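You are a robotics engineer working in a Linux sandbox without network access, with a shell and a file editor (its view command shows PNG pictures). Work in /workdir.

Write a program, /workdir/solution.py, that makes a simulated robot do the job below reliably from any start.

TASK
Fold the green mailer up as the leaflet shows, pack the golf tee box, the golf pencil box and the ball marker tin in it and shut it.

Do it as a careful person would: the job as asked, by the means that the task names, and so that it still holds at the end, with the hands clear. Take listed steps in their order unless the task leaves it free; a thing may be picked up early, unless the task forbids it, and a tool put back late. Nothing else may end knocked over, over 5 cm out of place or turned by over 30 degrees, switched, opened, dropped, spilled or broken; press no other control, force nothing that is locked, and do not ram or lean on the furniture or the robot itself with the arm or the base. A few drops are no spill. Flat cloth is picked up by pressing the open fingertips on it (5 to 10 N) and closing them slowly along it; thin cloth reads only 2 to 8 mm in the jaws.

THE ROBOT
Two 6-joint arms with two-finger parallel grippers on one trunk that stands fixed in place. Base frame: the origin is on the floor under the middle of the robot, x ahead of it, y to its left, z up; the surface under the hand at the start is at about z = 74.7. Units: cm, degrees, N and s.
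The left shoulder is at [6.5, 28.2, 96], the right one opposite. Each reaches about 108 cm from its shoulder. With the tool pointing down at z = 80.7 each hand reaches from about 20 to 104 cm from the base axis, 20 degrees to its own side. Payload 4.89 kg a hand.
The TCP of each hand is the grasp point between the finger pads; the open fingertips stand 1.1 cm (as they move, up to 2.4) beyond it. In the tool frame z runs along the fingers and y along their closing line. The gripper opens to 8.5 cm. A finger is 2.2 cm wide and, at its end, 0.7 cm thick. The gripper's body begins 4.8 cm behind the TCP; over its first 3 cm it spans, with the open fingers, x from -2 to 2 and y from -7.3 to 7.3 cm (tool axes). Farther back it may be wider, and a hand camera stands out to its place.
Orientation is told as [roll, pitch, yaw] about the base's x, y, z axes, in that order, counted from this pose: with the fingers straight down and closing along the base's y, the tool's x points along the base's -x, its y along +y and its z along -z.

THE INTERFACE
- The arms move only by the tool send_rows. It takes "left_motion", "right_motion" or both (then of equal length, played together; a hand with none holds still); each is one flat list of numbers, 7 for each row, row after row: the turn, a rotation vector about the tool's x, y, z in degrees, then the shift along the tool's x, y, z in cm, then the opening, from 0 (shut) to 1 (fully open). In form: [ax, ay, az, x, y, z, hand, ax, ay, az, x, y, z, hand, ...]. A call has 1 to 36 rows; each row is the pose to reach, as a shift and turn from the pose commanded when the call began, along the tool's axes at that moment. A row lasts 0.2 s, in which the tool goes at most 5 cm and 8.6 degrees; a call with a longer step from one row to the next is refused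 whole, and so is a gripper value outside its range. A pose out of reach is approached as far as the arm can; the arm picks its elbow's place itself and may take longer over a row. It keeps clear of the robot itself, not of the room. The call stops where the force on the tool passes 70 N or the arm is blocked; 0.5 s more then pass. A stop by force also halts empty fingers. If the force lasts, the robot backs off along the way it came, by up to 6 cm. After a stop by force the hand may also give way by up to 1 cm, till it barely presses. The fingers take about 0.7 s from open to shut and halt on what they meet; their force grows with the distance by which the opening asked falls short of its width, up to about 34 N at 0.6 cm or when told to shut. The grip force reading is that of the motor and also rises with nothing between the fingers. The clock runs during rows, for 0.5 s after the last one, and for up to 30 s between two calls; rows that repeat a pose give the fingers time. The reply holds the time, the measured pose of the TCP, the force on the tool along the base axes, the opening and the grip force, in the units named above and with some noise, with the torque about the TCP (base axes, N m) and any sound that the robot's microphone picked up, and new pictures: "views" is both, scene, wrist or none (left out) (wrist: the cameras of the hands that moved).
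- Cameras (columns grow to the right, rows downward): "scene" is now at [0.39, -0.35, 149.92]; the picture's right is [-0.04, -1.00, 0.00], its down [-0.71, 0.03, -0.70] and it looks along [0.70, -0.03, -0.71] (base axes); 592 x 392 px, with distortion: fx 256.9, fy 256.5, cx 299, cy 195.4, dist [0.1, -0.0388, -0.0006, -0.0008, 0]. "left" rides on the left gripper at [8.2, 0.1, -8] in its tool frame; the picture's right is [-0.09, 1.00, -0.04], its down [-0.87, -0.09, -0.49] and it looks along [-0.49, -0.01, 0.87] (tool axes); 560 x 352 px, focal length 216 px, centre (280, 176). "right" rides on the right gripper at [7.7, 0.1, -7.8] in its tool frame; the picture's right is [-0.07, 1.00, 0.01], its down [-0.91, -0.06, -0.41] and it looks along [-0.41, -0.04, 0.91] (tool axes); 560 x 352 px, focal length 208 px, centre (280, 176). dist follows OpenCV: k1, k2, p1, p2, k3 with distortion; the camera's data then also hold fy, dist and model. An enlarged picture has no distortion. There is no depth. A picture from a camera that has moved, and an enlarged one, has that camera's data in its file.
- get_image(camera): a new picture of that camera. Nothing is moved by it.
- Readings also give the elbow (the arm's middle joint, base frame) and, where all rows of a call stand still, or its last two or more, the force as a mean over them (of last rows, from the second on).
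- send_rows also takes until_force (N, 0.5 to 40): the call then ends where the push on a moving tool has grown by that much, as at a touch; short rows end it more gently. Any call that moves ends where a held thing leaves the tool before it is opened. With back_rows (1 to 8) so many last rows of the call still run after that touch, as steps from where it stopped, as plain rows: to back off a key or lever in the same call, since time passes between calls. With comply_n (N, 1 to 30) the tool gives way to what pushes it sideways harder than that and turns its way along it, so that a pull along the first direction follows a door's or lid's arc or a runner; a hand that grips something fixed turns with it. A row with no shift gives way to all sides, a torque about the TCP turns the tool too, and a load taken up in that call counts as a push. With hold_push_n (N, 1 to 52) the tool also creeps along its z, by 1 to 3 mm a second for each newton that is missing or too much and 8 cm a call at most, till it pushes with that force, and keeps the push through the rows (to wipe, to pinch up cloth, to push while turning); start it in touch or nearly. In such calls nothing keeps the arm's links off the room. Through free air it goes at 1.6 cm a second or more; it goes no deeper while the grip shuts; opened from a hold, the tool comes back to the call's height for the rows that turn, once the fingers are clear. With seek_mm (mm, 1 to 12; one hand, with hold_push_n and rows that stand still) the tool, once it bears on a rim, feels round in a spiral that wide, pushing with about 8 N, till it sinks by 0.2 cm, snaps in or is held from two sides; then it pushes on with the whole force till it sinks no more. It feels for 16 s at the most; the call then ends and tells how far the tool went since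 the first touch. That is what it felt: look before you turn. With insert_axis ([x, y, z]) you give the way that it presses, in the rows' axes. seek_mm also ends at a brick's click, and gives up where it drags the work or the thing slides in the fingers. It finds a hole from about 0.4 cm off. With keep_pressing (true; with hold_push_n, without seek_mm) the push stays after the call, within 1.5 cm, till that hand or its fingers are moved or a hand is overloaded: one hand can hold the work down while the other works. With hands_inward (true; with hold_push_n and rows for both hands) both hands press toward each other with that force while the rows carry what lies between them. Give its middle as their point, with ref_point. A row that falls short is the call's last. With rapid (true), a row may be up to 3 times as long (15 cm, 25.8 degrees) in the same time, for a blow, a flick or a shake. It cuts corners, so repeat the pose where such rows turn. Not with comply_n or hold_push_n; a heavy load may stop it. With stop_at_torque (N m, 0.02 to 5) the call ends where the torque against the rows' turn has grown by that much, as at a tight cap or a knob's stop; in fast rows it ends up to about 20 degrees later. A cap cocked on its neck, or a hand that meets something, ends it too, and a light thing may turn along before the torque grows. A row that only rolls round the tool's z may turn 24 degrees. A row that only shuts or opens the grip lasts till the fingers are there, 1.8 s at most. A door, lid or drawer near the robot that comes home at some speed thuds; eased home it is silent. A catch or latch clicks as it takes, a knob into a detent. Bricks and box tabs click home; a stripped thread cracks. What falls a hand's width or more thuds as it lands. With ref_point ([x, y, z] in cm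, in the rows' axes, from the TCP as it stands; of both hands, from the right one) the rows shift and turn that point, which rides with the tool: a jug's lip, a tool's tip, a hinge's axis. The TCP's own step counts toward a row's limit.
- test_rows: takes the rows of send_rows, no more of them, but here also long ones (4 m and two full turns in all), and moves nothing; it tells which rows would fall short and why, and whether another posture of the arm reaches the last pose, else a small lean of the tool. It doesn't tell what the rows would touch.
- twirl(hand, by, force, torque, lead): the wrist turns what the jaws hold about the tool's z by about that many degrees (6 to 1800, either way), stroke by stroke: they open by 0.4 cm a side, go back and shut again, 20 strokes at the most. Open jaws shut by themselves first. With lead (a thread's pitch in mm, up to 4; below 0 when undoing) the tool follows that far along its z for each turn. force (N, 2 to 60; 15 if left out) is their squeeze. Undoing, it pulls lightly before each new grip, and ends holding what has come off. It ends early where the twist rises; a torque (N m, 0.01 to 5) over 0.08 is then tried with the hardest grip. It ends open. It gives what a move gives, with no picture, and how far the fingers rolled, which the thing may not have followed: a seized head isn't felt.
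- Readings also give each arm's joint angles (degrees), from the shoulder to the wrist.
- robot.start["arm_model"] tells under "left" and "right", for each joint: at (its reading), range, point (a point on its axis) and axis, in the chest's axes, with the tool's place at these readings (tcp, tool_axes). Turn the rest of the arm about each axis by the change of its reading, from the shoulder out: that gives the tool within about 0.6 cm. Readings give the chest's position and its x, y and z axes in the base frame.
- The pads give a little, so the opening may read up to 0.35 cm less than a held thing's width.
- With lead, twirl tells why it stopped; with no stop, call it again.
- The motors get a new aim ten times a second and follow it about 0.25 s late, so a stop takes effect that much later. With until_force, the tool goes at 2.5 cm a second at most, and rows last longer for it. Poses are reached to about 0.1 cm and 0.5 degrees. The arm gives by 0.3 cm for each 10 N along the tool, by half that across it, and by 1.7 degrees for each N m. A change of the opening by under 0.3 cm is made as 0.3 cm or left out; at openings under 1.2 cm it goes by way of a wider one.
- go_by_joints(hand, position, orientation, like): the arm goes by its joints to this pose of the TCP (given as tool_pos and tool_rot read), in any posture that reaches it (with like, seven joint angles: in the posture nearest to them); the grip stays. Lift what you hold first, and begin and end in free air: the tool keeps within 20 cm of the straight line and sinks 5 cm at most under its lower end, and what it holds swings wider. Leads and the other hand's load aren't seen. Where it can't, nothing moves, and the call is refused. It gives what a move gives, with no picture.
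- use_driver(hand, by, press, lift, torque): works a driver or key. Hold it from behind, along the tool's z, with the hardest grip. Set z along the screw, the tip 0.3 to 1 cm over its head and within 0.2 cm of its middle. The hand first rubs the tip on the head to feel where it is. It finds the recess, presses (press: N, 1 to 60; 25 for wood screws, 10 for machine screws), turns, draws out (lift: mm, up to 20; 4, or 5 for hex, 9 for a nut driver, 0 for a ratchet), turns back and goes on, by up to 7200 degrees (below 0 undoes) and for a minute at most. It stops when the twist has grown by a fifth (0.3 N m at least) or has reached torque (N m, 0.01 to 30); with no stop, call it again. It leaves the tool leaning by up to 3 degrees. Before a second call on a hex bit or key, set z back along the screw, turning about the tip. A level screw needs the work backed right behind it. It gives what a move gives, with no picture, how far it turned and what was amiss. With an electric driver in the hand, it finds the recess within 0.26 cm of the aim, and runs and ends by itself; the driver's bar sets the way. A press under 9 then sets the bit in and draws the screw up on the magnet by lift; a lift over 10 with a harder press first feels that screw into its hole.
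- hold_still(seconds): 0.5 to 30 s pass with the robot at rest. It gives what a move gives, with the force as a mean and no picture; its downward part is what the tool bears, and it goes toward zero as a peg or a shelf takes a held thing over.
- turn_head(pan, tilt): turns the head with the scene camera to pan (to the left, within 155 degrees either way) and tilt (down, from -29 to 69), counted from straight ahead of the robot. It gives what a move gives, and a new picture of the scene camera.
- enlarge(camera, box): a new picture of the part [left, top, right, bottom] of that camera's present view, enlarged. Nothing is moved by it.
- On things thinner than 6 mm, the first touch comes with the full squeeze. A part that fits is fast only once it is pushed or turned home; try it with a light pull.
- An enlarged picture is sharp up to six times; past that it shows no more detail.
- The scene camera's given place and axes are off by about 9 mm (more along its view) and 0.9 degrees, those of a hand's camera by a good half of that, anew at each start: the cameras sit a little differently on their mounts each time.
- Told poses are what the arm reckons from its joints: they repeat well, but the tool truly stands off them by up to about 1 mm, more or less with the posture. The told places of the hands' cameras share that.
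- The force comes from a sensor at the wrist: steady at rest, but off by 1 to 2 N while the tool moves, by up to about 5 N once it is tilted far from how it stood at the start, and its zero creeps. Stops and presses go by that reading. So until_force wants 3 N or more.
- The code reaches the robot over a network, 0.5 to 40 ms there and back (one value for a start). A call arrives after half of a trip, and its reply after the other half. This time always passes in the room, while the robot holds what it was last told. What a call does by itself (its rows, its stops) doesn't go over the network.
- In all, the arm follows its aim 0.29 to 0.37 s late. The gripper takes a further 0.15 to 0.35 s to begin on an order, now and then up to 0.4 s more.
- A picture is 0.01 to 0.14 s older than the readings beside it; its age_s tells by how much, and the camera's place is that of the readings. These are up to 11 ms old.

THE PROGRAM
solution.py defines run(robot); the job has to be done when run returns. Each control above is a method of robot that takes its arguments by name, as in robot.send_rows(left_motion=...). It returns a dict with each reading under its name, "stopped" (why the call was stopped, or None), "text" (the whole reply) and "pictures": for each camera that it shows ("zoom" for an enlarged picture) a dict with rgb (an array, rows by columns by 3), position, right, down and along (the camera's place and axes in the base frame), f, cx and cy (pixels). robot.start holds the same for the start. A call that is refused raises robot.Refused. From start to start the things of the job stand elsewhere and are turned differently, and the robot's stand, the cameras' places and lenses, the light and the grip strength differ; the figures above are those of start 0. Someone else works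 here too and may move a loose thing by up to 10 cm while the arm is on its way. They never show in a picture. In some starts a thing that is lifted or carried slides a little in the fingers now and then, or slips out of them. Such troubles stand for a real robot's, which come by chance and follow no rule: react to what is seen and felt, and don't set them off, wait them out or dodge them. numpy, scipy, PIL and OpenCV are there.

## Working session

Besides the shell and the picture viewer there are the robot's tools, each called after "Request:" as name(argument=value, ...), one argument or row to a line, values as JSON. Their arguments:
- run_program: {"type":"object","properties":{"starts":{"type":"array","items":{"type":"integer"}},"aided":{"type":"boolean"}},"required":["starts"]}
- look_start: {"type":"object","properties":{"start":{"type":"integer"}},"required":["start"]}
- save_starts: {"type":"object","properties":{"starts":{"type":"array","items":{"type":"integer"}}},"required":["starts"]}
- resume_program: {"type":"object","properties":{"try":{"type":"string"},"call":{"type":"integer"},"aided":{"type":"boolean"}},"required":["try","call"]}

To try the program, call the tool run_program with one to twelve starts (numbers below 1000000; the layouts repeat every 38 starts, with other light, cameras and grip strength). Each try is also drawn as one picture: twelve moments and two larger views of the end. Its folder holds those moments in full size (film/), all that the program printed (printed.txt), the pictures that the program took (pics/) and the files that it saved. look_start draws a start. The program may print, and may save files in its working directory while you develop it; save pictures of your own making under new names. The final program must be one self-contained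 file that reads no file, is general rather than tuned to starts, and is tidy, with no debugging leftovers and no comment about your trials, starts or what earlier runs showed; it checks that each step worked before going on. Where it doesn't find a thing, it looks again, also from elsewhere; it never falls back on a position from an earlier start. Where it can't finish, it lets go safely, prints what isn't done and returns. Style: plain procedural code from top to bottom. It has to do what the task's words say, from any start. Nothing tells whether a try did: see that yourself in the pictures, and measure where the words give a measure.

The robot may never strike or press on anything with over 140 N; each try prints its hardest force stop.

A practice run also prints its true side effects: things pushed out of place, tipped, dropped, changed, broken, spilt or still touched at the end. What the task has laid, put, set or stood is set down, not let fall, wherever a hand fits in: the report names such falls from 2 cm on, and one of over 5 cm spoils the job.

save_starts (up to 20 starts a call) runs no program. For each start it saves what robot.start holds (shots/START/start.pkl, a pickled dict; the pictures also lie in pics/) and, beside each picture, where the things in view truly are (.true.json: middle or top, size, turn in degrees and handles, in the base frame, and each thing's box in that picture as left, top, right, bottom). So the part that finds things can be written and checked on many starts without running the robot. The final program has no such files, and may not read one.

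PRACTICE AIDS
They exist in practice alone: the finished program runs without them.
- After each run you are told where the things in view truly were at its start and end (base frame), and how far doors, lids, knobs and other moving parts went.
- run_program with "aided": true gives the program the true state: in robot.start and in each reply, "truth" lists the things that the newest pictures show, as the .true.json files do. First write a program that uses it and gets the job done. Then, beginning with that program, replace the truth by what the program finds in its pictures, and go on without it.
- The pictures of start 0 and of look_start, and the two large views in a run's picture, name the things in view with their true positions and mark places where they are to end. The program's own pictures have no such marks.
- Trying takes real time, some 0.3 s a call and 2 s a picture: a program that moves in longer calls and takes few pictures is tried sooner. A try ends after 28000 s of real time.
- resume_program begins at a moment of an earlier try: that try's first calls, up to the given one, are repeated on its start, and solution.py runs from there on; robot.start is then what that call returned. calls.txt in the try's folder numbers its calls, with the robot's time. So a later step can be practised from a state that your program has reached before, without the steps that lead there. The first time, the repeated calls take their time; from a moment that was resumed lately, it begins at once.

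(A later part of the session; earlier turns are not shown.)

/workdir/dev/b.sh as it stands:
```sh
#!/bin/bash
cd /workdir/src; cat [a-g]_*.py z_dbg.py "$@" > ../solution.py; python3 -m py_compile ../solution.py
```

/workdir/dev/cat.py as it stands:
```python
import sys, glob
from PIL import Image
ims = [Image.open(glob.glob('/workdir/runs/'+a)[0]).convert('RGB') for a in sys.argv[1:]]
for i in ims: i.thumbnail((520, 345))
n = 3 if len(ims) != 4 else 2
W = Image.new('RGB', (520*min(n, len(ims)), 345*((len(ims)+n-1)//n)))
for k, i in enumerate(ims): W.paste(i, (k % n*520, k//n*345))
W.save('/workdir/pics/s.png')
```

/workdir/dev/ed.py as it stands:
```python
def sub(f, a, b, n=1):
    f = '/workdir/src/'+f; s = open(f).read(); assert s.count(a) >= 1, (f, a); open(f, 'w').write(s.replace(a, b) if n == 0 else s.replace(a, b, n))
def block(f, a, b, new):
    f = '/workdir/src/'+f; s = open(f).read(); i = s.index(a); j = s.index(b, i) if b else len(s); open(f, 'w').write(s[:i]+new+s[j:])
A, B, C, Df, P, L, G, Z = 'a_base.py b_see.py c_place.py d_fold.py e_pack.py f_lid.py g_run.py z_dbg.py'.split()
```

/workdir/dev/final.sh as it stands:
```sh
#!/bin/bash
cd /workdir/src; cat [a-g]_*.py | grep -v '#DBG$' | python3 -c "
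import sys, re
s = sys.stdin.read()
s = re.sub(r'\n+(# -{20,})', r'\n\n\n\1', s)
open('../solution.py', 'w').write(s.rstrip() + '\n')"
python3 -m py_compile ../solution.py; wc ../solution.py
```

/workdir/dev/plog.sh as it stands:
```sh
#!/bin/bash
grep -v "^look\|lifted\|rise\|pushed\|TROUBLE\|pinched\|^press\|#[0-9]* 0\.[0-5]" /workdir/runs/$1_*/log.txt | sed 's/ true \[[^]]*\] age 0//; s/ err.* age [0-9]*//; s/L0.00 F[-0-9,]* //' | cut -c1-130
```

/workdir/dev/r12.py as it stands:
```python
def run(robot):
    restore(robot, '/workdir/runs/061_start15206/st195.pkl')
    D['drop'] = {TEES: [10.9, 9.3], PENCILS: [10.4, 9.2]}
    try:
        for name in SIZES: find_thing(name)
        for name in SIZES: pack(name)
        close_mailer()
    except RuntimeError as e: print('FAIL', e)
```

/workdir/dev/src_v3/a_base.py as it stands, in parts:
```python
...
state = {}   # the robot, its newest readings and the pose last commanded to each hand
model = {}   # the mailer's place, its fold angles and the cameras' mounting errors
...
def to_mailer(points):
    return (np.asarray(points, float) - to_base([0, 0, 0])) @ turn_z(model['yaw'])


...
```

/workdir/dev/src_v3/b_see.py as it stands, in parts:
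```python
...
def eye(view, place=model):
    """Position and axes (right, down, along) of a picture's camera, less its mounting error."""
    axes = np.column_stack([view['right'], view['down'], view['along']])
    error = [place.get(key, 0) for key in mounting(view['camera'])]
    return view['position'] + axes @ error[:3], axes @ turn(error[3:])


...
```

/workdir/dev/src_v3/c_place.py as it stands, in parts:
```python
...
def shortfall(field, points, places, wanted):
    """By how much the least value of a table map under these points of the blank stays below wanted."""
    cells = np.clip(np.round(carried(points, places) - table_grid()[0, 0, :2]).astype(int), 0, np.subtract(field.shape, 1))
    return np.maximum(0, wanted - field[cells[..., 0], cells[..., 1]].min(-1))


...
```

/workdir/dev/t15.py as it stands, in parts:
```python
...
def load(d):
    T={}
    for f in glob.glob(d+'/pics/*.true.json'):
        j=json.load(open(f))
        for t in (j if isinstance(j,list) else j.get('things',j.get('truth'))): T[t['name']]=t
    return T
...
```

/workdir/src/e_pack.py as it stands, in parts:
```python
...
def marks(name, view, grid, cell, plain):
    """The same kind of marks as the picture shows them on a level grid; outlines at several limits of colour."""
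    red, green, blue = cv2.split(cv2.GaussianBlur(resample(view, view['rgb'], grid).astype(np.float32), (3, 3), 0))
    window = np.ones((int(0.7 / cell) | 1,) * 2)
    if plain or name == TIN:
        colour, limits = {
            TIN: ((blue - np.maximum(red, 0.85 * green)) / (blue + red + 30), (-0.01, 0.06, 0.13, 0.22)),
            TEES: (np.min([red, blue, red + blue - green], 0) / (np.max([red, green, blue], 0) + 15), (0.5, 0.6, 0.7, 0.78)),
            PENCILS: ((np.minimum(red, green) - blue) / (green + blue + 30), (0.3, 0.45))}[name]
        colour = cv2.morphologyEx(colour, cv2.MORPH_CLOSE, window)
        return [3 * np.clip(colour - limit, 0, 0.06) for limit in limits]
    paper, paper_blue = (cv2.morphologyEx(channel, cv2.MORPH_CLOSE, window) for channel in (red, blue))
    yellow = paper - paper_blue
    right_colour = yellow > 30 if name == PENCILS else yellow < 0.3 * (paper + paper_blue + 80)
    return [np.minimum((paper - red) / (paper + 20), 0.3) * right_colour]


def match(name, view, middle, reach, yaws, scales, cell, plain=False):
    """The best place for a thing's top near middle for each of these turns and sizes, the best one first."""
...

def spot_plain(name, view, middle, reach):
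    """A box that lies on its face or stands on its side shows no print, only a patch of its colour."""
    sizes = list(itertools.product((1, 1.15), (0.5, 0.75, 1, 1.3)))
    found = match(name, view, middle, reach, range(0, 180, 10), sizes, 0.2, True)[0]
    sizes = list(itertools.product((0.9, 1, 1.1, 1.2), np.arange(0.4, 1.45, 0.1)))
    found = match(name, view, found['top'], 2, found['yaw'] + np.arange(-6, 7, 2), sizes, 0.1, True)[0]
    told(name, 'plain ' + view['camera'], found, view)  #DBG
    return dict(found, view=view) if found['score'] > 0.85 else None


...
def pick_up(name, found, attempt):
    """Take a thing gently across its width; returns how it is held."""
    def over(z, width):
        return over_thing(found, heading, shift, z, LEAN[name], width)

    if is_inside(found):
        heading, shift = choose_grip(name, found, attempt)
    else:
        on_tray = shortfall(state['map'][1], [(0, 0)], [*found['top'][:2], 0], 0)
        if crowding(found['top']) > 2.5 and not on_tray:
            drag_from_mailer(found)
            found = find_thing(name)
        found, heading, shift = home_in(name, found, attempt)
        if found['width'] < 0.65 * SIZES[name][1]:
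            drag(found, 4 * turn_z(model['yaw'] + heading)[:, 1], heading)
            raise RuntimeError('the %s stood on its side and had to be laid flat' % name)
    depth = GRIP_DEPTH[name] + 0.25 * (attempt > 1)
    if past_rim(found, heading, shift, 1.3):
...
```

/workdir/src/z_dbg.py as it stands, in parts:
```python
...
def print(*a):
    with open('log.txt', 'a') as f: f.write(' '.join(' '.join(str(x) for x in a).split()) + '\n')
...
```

```bash
cd /workdir && dev/plog.sh 083 | grep -v "#[0-9]* 0\.6" | cut -c1-105 | tail -n +15 | head -70; cd runs; d=083_start15206; python3 ../dev/cat.py $(ls $d/it*.jpg | tail -8 | head -6)
```

```text
gripped 1.27 8.7N c3.91 h376 s1.0 #236 R4.24 F-0,-0,-0 M0.0,-0.2,-0 t0
pack the golf tee box: test drop 10.9
== pack golf tee box 1 #259
plain scene #260 0.96 at [11.59 1.46] 94 LW 8.7,1.8 err [ 0.16 -1.75 2.09] 2 tilt 90
drag by [-2 -9 0] crowding 1.037230032030255
plain scene #270 1.00 at [14.44 -1.56] 96 LW 7.8,4.1 err [ 0.18 0.43 -0.41] 0 tilt 180
pack the golf tee box: the golf tee box lies too near to the mailer
== pack golf tee box 2 #289
plain scene #290 0.99 at [14.45 -1.49] 96 LW 7.8,4.1 err [ 0.17 0.37 -0.41] 0 tilt 180
drag by [ 2 -8 0] crowding 0.20257232691023042
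plain scene #300 0.99 at [22.32 0.16] 94 LW 7.8,4.1 tilt 180
plain right #303 0.99 at [22.56 0.55] 96 LW 7.8,4.1 tilt 180
plain right #306 0.99 at [22.63 0.1 ] 96 LW 7.8,4.1 tilt 180
gripped 1.51 8.3N c3.91 h276 s2.0 #309 R4.24 F-1,-0,0 M0.0,-0.2,-0 t0
pack the golf tee box: test drop 9.3
== pack golf tee box 3 #332
scene #333 0.87 at [13.19 -1.41] 78 LW 8.0,4.3 err [ 0.24 0.34 -0.41] 0
drag by [ 3 -10 0] crowding 0.04335684162044018
scene #343 0.89 at [23.2 1.16] 78 LW 8.0,4.3 err [ 0.34 0.28 -0.41] 0
right #346 0.86 at [23.34 1.46] 78 LW 7.8,4.3 err [ 0.19 -0.02 -0.41] 0
right #349 0.86 at [23.35 1.18] 76 LW 7.8,4.3 err [ 0.19 0.26 -0.41] 2
gripped 1.51 8.6N c3.91 h256 s0.0 #352 R4.24 F-1,0,1 M0.1,-0.2,-0 t0
down 1.04/0.59 u -1.50 v -0.10 #357 R4.24 F-0,-0,1 M0.1,-0.2,-0 t0
right #365 0.91 at [-4.78 0.8 ] 90 LW 8.2,4.3 err [ 0.26 -0.1 0.09] 0
== pack golf pencil box 0 #370
scene #371 0.95 at [30.53 -8.88] 120 LW 9.0,3.2 err [ 0.35 -0.14 0.09] 0
right #374 0.95 at [30.73 -9.11] 120 LW 9.2,3.2 err [0.15 0.08 0.09] 0
right #381 0.92 at [30.77 -9.11] 120 LW 9.2,3.2 err [0.11 0.08 0.09] 0
right #384 0.74 at [30.69 -9.03] 120 LW 9.4,3.2 err [0.19 0. 0.09] 0
gripped 0.84 9.9N c2.92 h300 s1.5 #387 R3.28 F0,-0,0 M0.1,-0.2,-0 t0
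pack the golf pencil box: test drop 10.4
== pack golf pencil box 1 #410
plain scene #411 0.92 at [10.97 -3.18] 82 LW 8.5,3.7 err [ 0.49 2.08 -0.31] 1 tilt 180
drag by [ 5 -12 0] crowding 0.25298984295414506
plain right #432 0.71 at [7.49 4.22] 133 LW 9.4,1.3 err [16.44 -0.59 -0.31] -49 tilt 180
pack the golf pencil box: the golf pencil box was not found
== pack golf pencil box 2 #463
plain right #475 0.75 at [7.42 4.16] 133 LW 9.4,1.3 err [16.53 -0.55 -0.31] -49 tilt 180
pack the golf pencil box: the golf pencil box was not found
== pack golf pencil box 3 #506
pack the golf pencil box: the golf pencil box was not found
== pack golf pencil box 4 #549
plain right #561 0.70 at [7.44 4.15] 132 LW 9.4,1.3 err [16.51 -0.55 -0.31] -49 tilt 180
pack the golf pencil box: the golf pencil box was not found
== pack golf pencil box 5 #592
plain right #604 0.73 at [7.45 4.16] 133 LW 9.4,1.3 err [16.51 -0.54 -0.31] -49 tilt 180
pack the golf pencil box: the golf pencil box was not found
== pack golf pencil box 6 #635
plain right #647 0.73 at [7.39 4.38] 132 LW 9.4,1.3 err [16.57 -0.76 -0.31] -49 tilt 180
pack the golf pencil box: the golf pencil box was not found
== pack golf pencil box 7 #678
plain right #690 0.72 at [7.49 4.09] 133 LW 9.4,1.3 err [16.47 -0.46 -0.31] -49 tilt 180
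pack the golf pencil box: the golf pencil box was not found
FAIL could not pack the golf pencil box
```

View /workdir/pics/s.png

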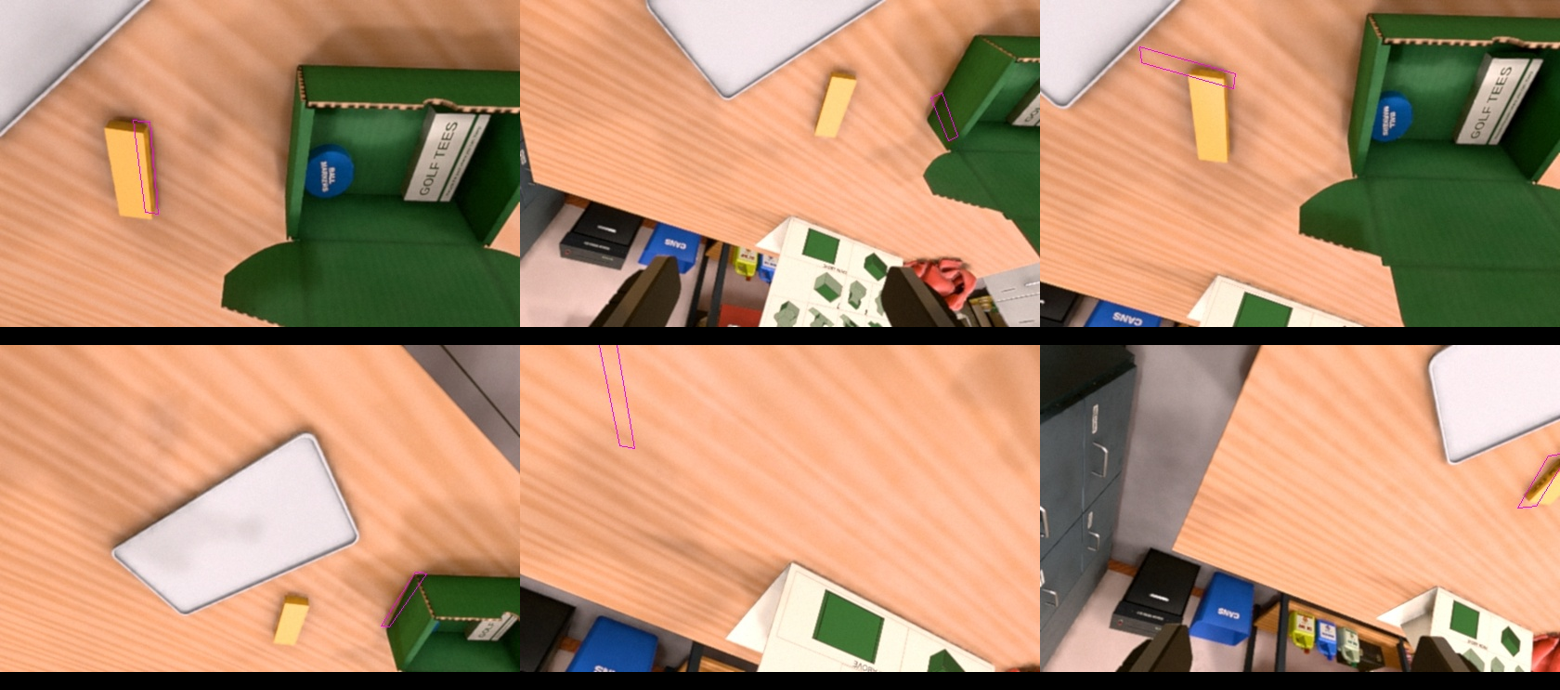

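```bash
cd /workdir/dev; python3 - <<'EOF'
exec(open('ed.py').read())
sub(P, "(0.3, 0.45))}", "(0.13, 0.19, 0.26, 0.34, 0.45))}")
EOF
./final.sh; cat > t18.py <<'EOF'
import pickle,glob,sys,random,os
os.environ['OMP_NUM_THREADS']='1'
sys.path.insert(0,'/workdir'); import solution as S, numpy as np, cv2
from multiprocessing import Pool
cv2.setNumThreads(1)
def one(x):
    v,m,a,fr,t=pickle.load(open(x,'rb')); S.model.update(m); name,tr,f=a; view=v[0]; out=[]
    pos,ax=S.eye(view); h,w=view['rgb'].shape[:2]
    ray=ax@[(w/2-view['cx'])/view['f'],(h/2-view['cy'])/view['f'],1]; z=m['z']+2.1
    mid=pos+ray*(z-pos[2])/ray[2]
    for n in (S.TEES,S.PENCILS):
        g=S.spot_plain(n,view,mid,14); T=fr.get(n)
        e=np.linalg.norm(g['top'][:2]-T['centre'][:2]) if g and T else None
        out.append((x[14:],n[5:8],view['camera'],g and round(g['score'],2),e and round(e,1),T and T['tilt'], g and S.to_mailer(g['top'])[:2].round().tolist(), T and round(float(np.linalg.norm(mid[:2]-T['centre'][:2])))))
    return out
random.seed(1)
A=[f for f in sorted(glob.glob('/workdir/runs/083_*/it4[1-6]*.pkl'))]
B=random.sample(glob.glob('/workdir/runs/0[456]*/it*.pkl'),260)
with Pool(os.cpu_count()) as p: ra=sum(p.map(one,A),[]); rb=sum(p.map(one,B),[])
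for r in ra:
    if r[1]=='pen' and r[7] is not None and r[7]<14: print(r)
print('hits',sum(1 for r in rb if r[3] and r[4] is not None and r[4]<2.5),'of',len(rb))
for r in ra+rb:
    if r[3] and (r[4] is None or r[4]>2.5): print('FALSE?',r)
EOF
time python3 t18.py | head -50
```

```text
 1541  9489 72572 ../solution.py
('083_start15206/it423.pkl', 'pen', 'scene', 0.98, np.float64(1.3), 180, [24.0, 2.0], 12)
('083_start15206/it425.pkl', 'pen', 'scene', 0.98, np.float64(1.3), 180, [23.0, 2.0], 13)
('083_start15206/it429.pkl', 'pen', 'right', 0.97, np.float64(0.9), 180, [23.0, 3.0], 13)
('083_start15206/it432.pkl', 'pen', 'right', 0.96, np.float64(0.8), 180, [24.0, 3.0], 13)
('083_start15206/it435.pkl', 'pen', 'right', 0.97, np.float64(0.7), 180, [23.0, 3.0], 11)
('083_start15206/it466.pkl', 'pen', 'scene', 0.97, np.float64(1.3), 180, [24.0, 2.0], 12)
('083_start15206/it468.pkl', 'pen', 'scene', 0.98, np.float64(1.3), 180, [23.0, 2.0], 13)
hits 160 of 520
FALSE? ('083_start15206/it424.pkl', 'pen', 'scene', 0.96, np.float64(37.1), 180, [11.0, -31.0], 30)
FALSE? ('083_start15206/it425.pkl', 'tee', 'scene', 0.89, np.float64(46.1), 0, [28.0, 34.0], 37)
FALSE? ('083_start15206/it441.pkl', 'pen', 'right', 0.85, np.float64(35.3), 180, [37.0, 37.0], 22)
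FALSE? ('083_start15206/it467.pkl', 'pen', 'scene', 0.96, np.float64(37.2), 180, [11.0, -31.0], 30)
FALSE? ('083_start15206/it468.pkl', 'tee', 'scene', 0.85, np.float64(45.7), 0, [28.0, 33.0], 37)
FALSE? ('053_start81/it206.pkl', 'pen', 'scene', 0.89, np.float64(23.6), 0, [40.0, -37.0], 7)
FALSE? ('044_start42/it204.pkl', 'tee', 'right', 0.86, np.float64(14.7), 0, [27.0, 12.0], 16)
FALSE? ('068_start31/it341.pkl', 'tee', 'right', 0.95, np.float64(49.6), 0, [48.0, -16.0], 42)
FALSE? ('044_start57/it196.pkl', 'tee', 'scene', 0.89, np.float64(4.9), 0, [30.0, -28.0], 12)
FALSE? ('049_start197/it258.pkl', 'tee', 'right', 0.89, np.float64(8.0), 0, [-6.0, 7.0], 1)
FALSE? ('049_start197/it209.pkl', 'tee', 'right', 0.86, np.float64(15.5), 0, [39.0, -8.0], 13)
FALSE? ('049_start197/it209.pkl', 'pen', 'right', 0.93, np.float64(17.2), 0, [50.0, -3.0], 6)
FALSE? ('068_start6/it342.pkl', 'tee', 'right', 0.86, np.float64(35.9), 0, [29.0, -22.0], 36)
FALSE? ('068_start31/it237.pkl', 'pen', 'scene', 0.86, np.float64(19.0), 0, [47.0, -32.0], 5)
FALSE? ('053_start83/it239.pkl', 'tee', 'scene', 0.86, np.float64(7.5), 0, [25.0, -8.0], 3)
FALSE? ('049_start198/it241.pkl', 'tee', 'scene', 0.86, np.float64(18.5), 0, [34.0, 12.0], 19)
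FALSE? ('044_start76/it196.pkl', 'tee', 'scene', 0.88, np.float64(31.3), 0, [28.0, 32.0], 15)
FALSE? ('068_start6/it168.pkl', 'pen', 'scene', 0.92, np.float64(15.3), 0, [37.0, -28.0], 7)
FALSE? ('044_start43/it205.pkl', 'pen', 'scene', 0.9, np.float64(22.0), 0, [41.0, -34.0], 7)
FALSE? ('067_start24123/it297.pkl', 'tee', 'right', 0.95, np.float64(11.1), 0, [33.0, -16.0], 3)
FALSE? ('068_start31/it411.pkl', 'pen', 'scene', 0.86, np.float64(22.1), 3, [47.0, -32.0], 10)
FALSE? ('068_start31/it156.pkl', 'pen', 'scene', 0.86, np.float64(19.0), 0, [47.0, -32.0], 7)
FALSE? ('053_start159/it213.pkl', 'tee', 'right', 0.88, np.float64(15.7), 0, [40.0, -7.0], 11)
FALSE? ('053_start159/it213.pkl', 'pen', 'right', 0.86, np.float64(18.4), 0, [52.0, 3.0], 4)
FALSE? ('053_start195/it292.pkl', 'pen', 'right', 0.86, np.float64(12.6), 0, [15.0, -10.0], 3)
FALSE? ('049_start82/it237.pkl', 'pen', 'scene', 0.97, np.float64(30.1), 0, [12.0, -27.0], 18)
FALSE? ('068_start6/it273.pkl', 'tee', 'right', 0.88, np.float64(44.2), 0, [44.0, -7.0], 39)
FALSE? ('068_start0/it051.pkl', 'pen', 'right', 0.93, np.float64(12.4), 0, [29.0, 5.0], 3)
FALSE? ('044_start50/it282.pkl', 'tee', 'right', 0.87, np.float64(19.9), 0, [12.0, -11.0], 5)
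FALSE? ('053_start81/it222.pkl', 'pen', 'right', 0.85, np.float64(16.5), 0, [41.0, -18.0], 8)
FALSE? ('068_start0/it166.pkl', 'pen', 'right', 0.94, np.float64(10.7), 0, [30.0, 5.0], 3)
FALSE? ('044_start43/it204.pkl', 'pen', 'scene', 0.89, np.float64(22.0), 0, [41.0, -34.0], 7)
FALSE? ('068_start9/it337.pkl', 'pen', 'scene', 0.87, np.float64(53.4), 3, [50.0, 39.0], 41)
FALSE? ('049_start197/it203.pkl', 'tee', 'scene', 0.87, np.float64(26.2), 0, [15.0, -25.0], 18)
FALSE? ('068_start6/it171.pkl', 'pen', 'right', 0.87, np.float64(15.7), 0, [20.0, -10.0], 2)
FALSE? ('044_start13/it212.pkl', 'tee', 'right', 0.87, np.float64(18.2), 0, [35.0, -7.0], 16)
FALSE? ('068_start31/it266.pkl', 'pen', 'right', 0.86, np.float64(13.0), 0, [31.0, -5.0], 2)
FALSE? ('049_start197/it237.pkl', 'tee', 'right', 0.88, np.float64(6.4), 0, [25.0, -7.0], 3)
FALSE? ('049_start198/it231.pkl', 'tee', 'scene', 0.88, np.float64(18.3), 0, [34.0, 13.0], 38)
FALSE? ('049_start198/it231.pkl', 'pen', 'scene', 0.98, np.float64(47.2), 0, [15.0, -22.0], 30)
FALSE? ('044_start76/it195.pkl', 'tee', 'scene', 0.89, np.float64(31.3), 0, [28.0, 32.0], 15)
FALSE? ('061_start30/it196.pkl', 'pen', 'scene', 0.98, np.float64(40.8), 0, [15.0, -25.0], 23)
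real	8m11.571s
user	15m43.693s
sys	0m11.658s
```

```bash
cd /workdir/dev && python3 - <<'EOF'
exec(open('ed.py').read())
sub(P, '''    found = match(name, view, middle, reach, range(0, 180, 10), sizes, 0.2, True)[0]
''', '''    found = max(match(name, view, middle, reach, range(0, 180, 10), sizes, 0.2, True),
                key=lambda guess: guess['score'] * on_table(guess))
''')
sub(P, "if found['score'] > 0.85 else None", "if found['score'] > 0.9 and on_table(found) else None")
sub(P, '''def spot_plain(''', '''def on_table(found):
    return not shortfall(state['map'][0], [(0, 0)], [*found['top'][:2], 0], 3)


def on_tray(found):
    return shortfall(state['map'][1], [(0, 0)], [*found['top'][:2], 0], 0) > 0


def spot_plain(''')
sub(P, '''        on_tray = shortfall(state['map'][1], [(0, 0)], [*found['top'][:2], 0], 0)
''', '')
sub(P, "and not on_tray:", "and not on_tray(found):")
EOF
sed -i 's/D\[.drop.\] = .*/D["drop"] = {TEES: [10.9], PENCILS: [10.4, 9.2, 14]}/' r12.py; ./b.sh ../dev/r12.py
```

```text
(no output)
```

Request:
resume_program(
  try="061_start15206",
  call=195,
  aided=true,
)

```text
start 15206: the program ran to its end; ended at 1115 s after 325 calls; force stops 0; side effects: none; picture: runs/084_start15206/film.png
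truly, at the start (base frame, cm): green mailer middle [76.7, 17.2, 75.5], turned -76.0 degrees; golf tee box middle [49.8, -11.9, 76.6], turned -72.0 degrees; green mailer inside top [77.0, 17.3, 75.6], turned -76.0 degrees; golf pencil box middle [55.3, -17.2, 76.6], turned -148.0 degrees; ball marker tin middle [58.0, -22.2, 76.5], turned 0.0 degrees; green mailer left front ear middle [65.1, 25.7, 75.5], turned to -0.0 degrees (shut 90.0, open 0.0); green mailer left wall top middle [72.6, 33.2, 75.5], turned to 0.0 degrees (shut 90.0, open 0.0); green mailer left inner wall middle [71.7, 37.0, 75.5], turned to 0.0 degrees (shut 90.0, open 0.0); green mailer left outer wall middle [73.6, 29.4, 75.5], turned to -0.0 degrees (shut 90.0, open 0.0); green mailer front wall middle [67.7, 15.0, 75.5], turned to 0.0 degrees (shut 90.0, open 0.0); green mailer left back ear middle [82.8, 30.2, 75.5], turned to 0.0 degrees (shut 90.0, open 0.0); green mailer back wall middle [85.7, 19.5, 75.5], turned to -0.0 degrees (shut 90.0, open 0.0); green mailer left lid wing middle [91.9, 31.8, 75.5], turned to 0.0 degrees (shut 90.0, open 0.0); green mailer right front ear middle [70.5, 4.3, 75.5], turned to -0.0 degrees (shut 90.0, open 0.0); gift tray middle [54.2, -18.2, 75.8], turned -146.0 degrees; green mailer right outer wall middle [79.7, 5.1, 75.5], turned to -0.0 degrees (shut 90.0, open 0.0)
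truly, at the end (base frame, cm): green mailer middle [63.7, 14.0, 75.5], turned -87.0 degrees; golf tee box middle [64.4, 18.8, 76.5], turned -178.0 degrees; green mailer inside top [64.1, 14.0, 75.6], turned -87.0 degrees; golf pencil box middle [64.6, 13.4, 76.4], turned -177.0 degrees; ball marker tin middle [66.7, 9.0, 76.4], turned 14.0 degrees; green mailer right wall top middle [64.1, 5.5, 82.8], turned to 88.7 degrees (shut 90.0, open 0.0); green mailer left wall top middle [63.3, 22.5, 82.8], turned to 90.2 degrees (shut 90.0, open 0.0); green mailer left lid wing middle [63.5, 21.7, 79.8], turned to 89.7 degrees (shut 90.0, open 0.0); green mailer right lid wing middle [64.3, 6.3, 79.8], turned to 90.2 degrees (shut 90.0, open 0.0); green mailer right outer wall middle [64.1, 5.1, 79.1], turned to 89.6 degrees (shut 90.0, open 0.0); green mailer left outer wall middle [63.2, 22.8, 79.1], turned to 89.6 degrees (shut 90.0, open 0.0); green mailer right inner wall middle [64.1, 5.8, 79.2], turned to 90.7 degrees (shut 90.0, open 0.0); green mailer left inner wall middle [63.3, 22.1, 79.2], turned to 89.3 degrees (shut 90.0, open 0.0); green mailer lid middle [63.7, 14.0, 82.5], turned to 91.4 degrees (shut 90.0, open 0.0); gift tray middle [54.2, -18.2, 75.8], turned -146.0 degrees; green mailer back wall middle [69.3, 14.3, 79.1], turned to 91.0 degrees (shut 90.0, open 0.0)
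truly, parts that move: green mailer left front ear turns from 90 (shut) to 0 (open) degrees: -0 at the start, -0 to 89.5 on the way, 89.5 at the end; green mailer left wall top turns from 90 (shut) to 0 (open) degrees: 0 at the start, 0 to 90.2 on the way, 90.2 at the end; green mailer left inner wall turns from 90 (shut) to 0 (open) degrees: 0 at the start, 0 to 89.3 on the way, 89.3 at the end; green mailer left outer wall turns from 90 (shut) to 0 (open) degrees: -0 at the start, -0 to 89.6 on the way, 89.6 at the end; green mailer front wall turns from 90 (shut) to 0 (open) degrees: 0 at the start, 0 to 90.3 on the way, 89.3 at the end; green mailer left back ear turns from 90 (shut) to 0 (open) degrees: 0 at the start, 0 to 89.5 on the way, 89.5 at the end; green mailer back wall turns from 90 (shut) to 0 (open) degrees: -0 at the start, -0 to 91 on the way, 91 at the end; green mailer left lid wing turns from 90 (shut) to 0 (open) degrees: 0 at the start, 0 to 151.1 on the way, 89.7 at the end
```

```bash
cd /workdir && cat dev/final.sh && bash dev/final.sh; wc solution.py; grep -n "DBG\|truth" solution.py; awk 'length>132' solution.py | wc -l
```

```text
#!/bin/bash
cd /workdir/src; cat [a-g]_*.py | grep -v '#DBG$' | python3 -c "
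import sys, re
s = sys.stdin.read()
s = re.sub(r'\n+(# -{20,})', r'\n\n\n\1', s)
open('../solution.py', 'w').write(s.rstrip() + '\n')"
python3 -m py_compile ../solution.py; wc ../solution.py
 1549  9509 72789 ../solution.py
 1549  9509 72789 solution.py
0
```

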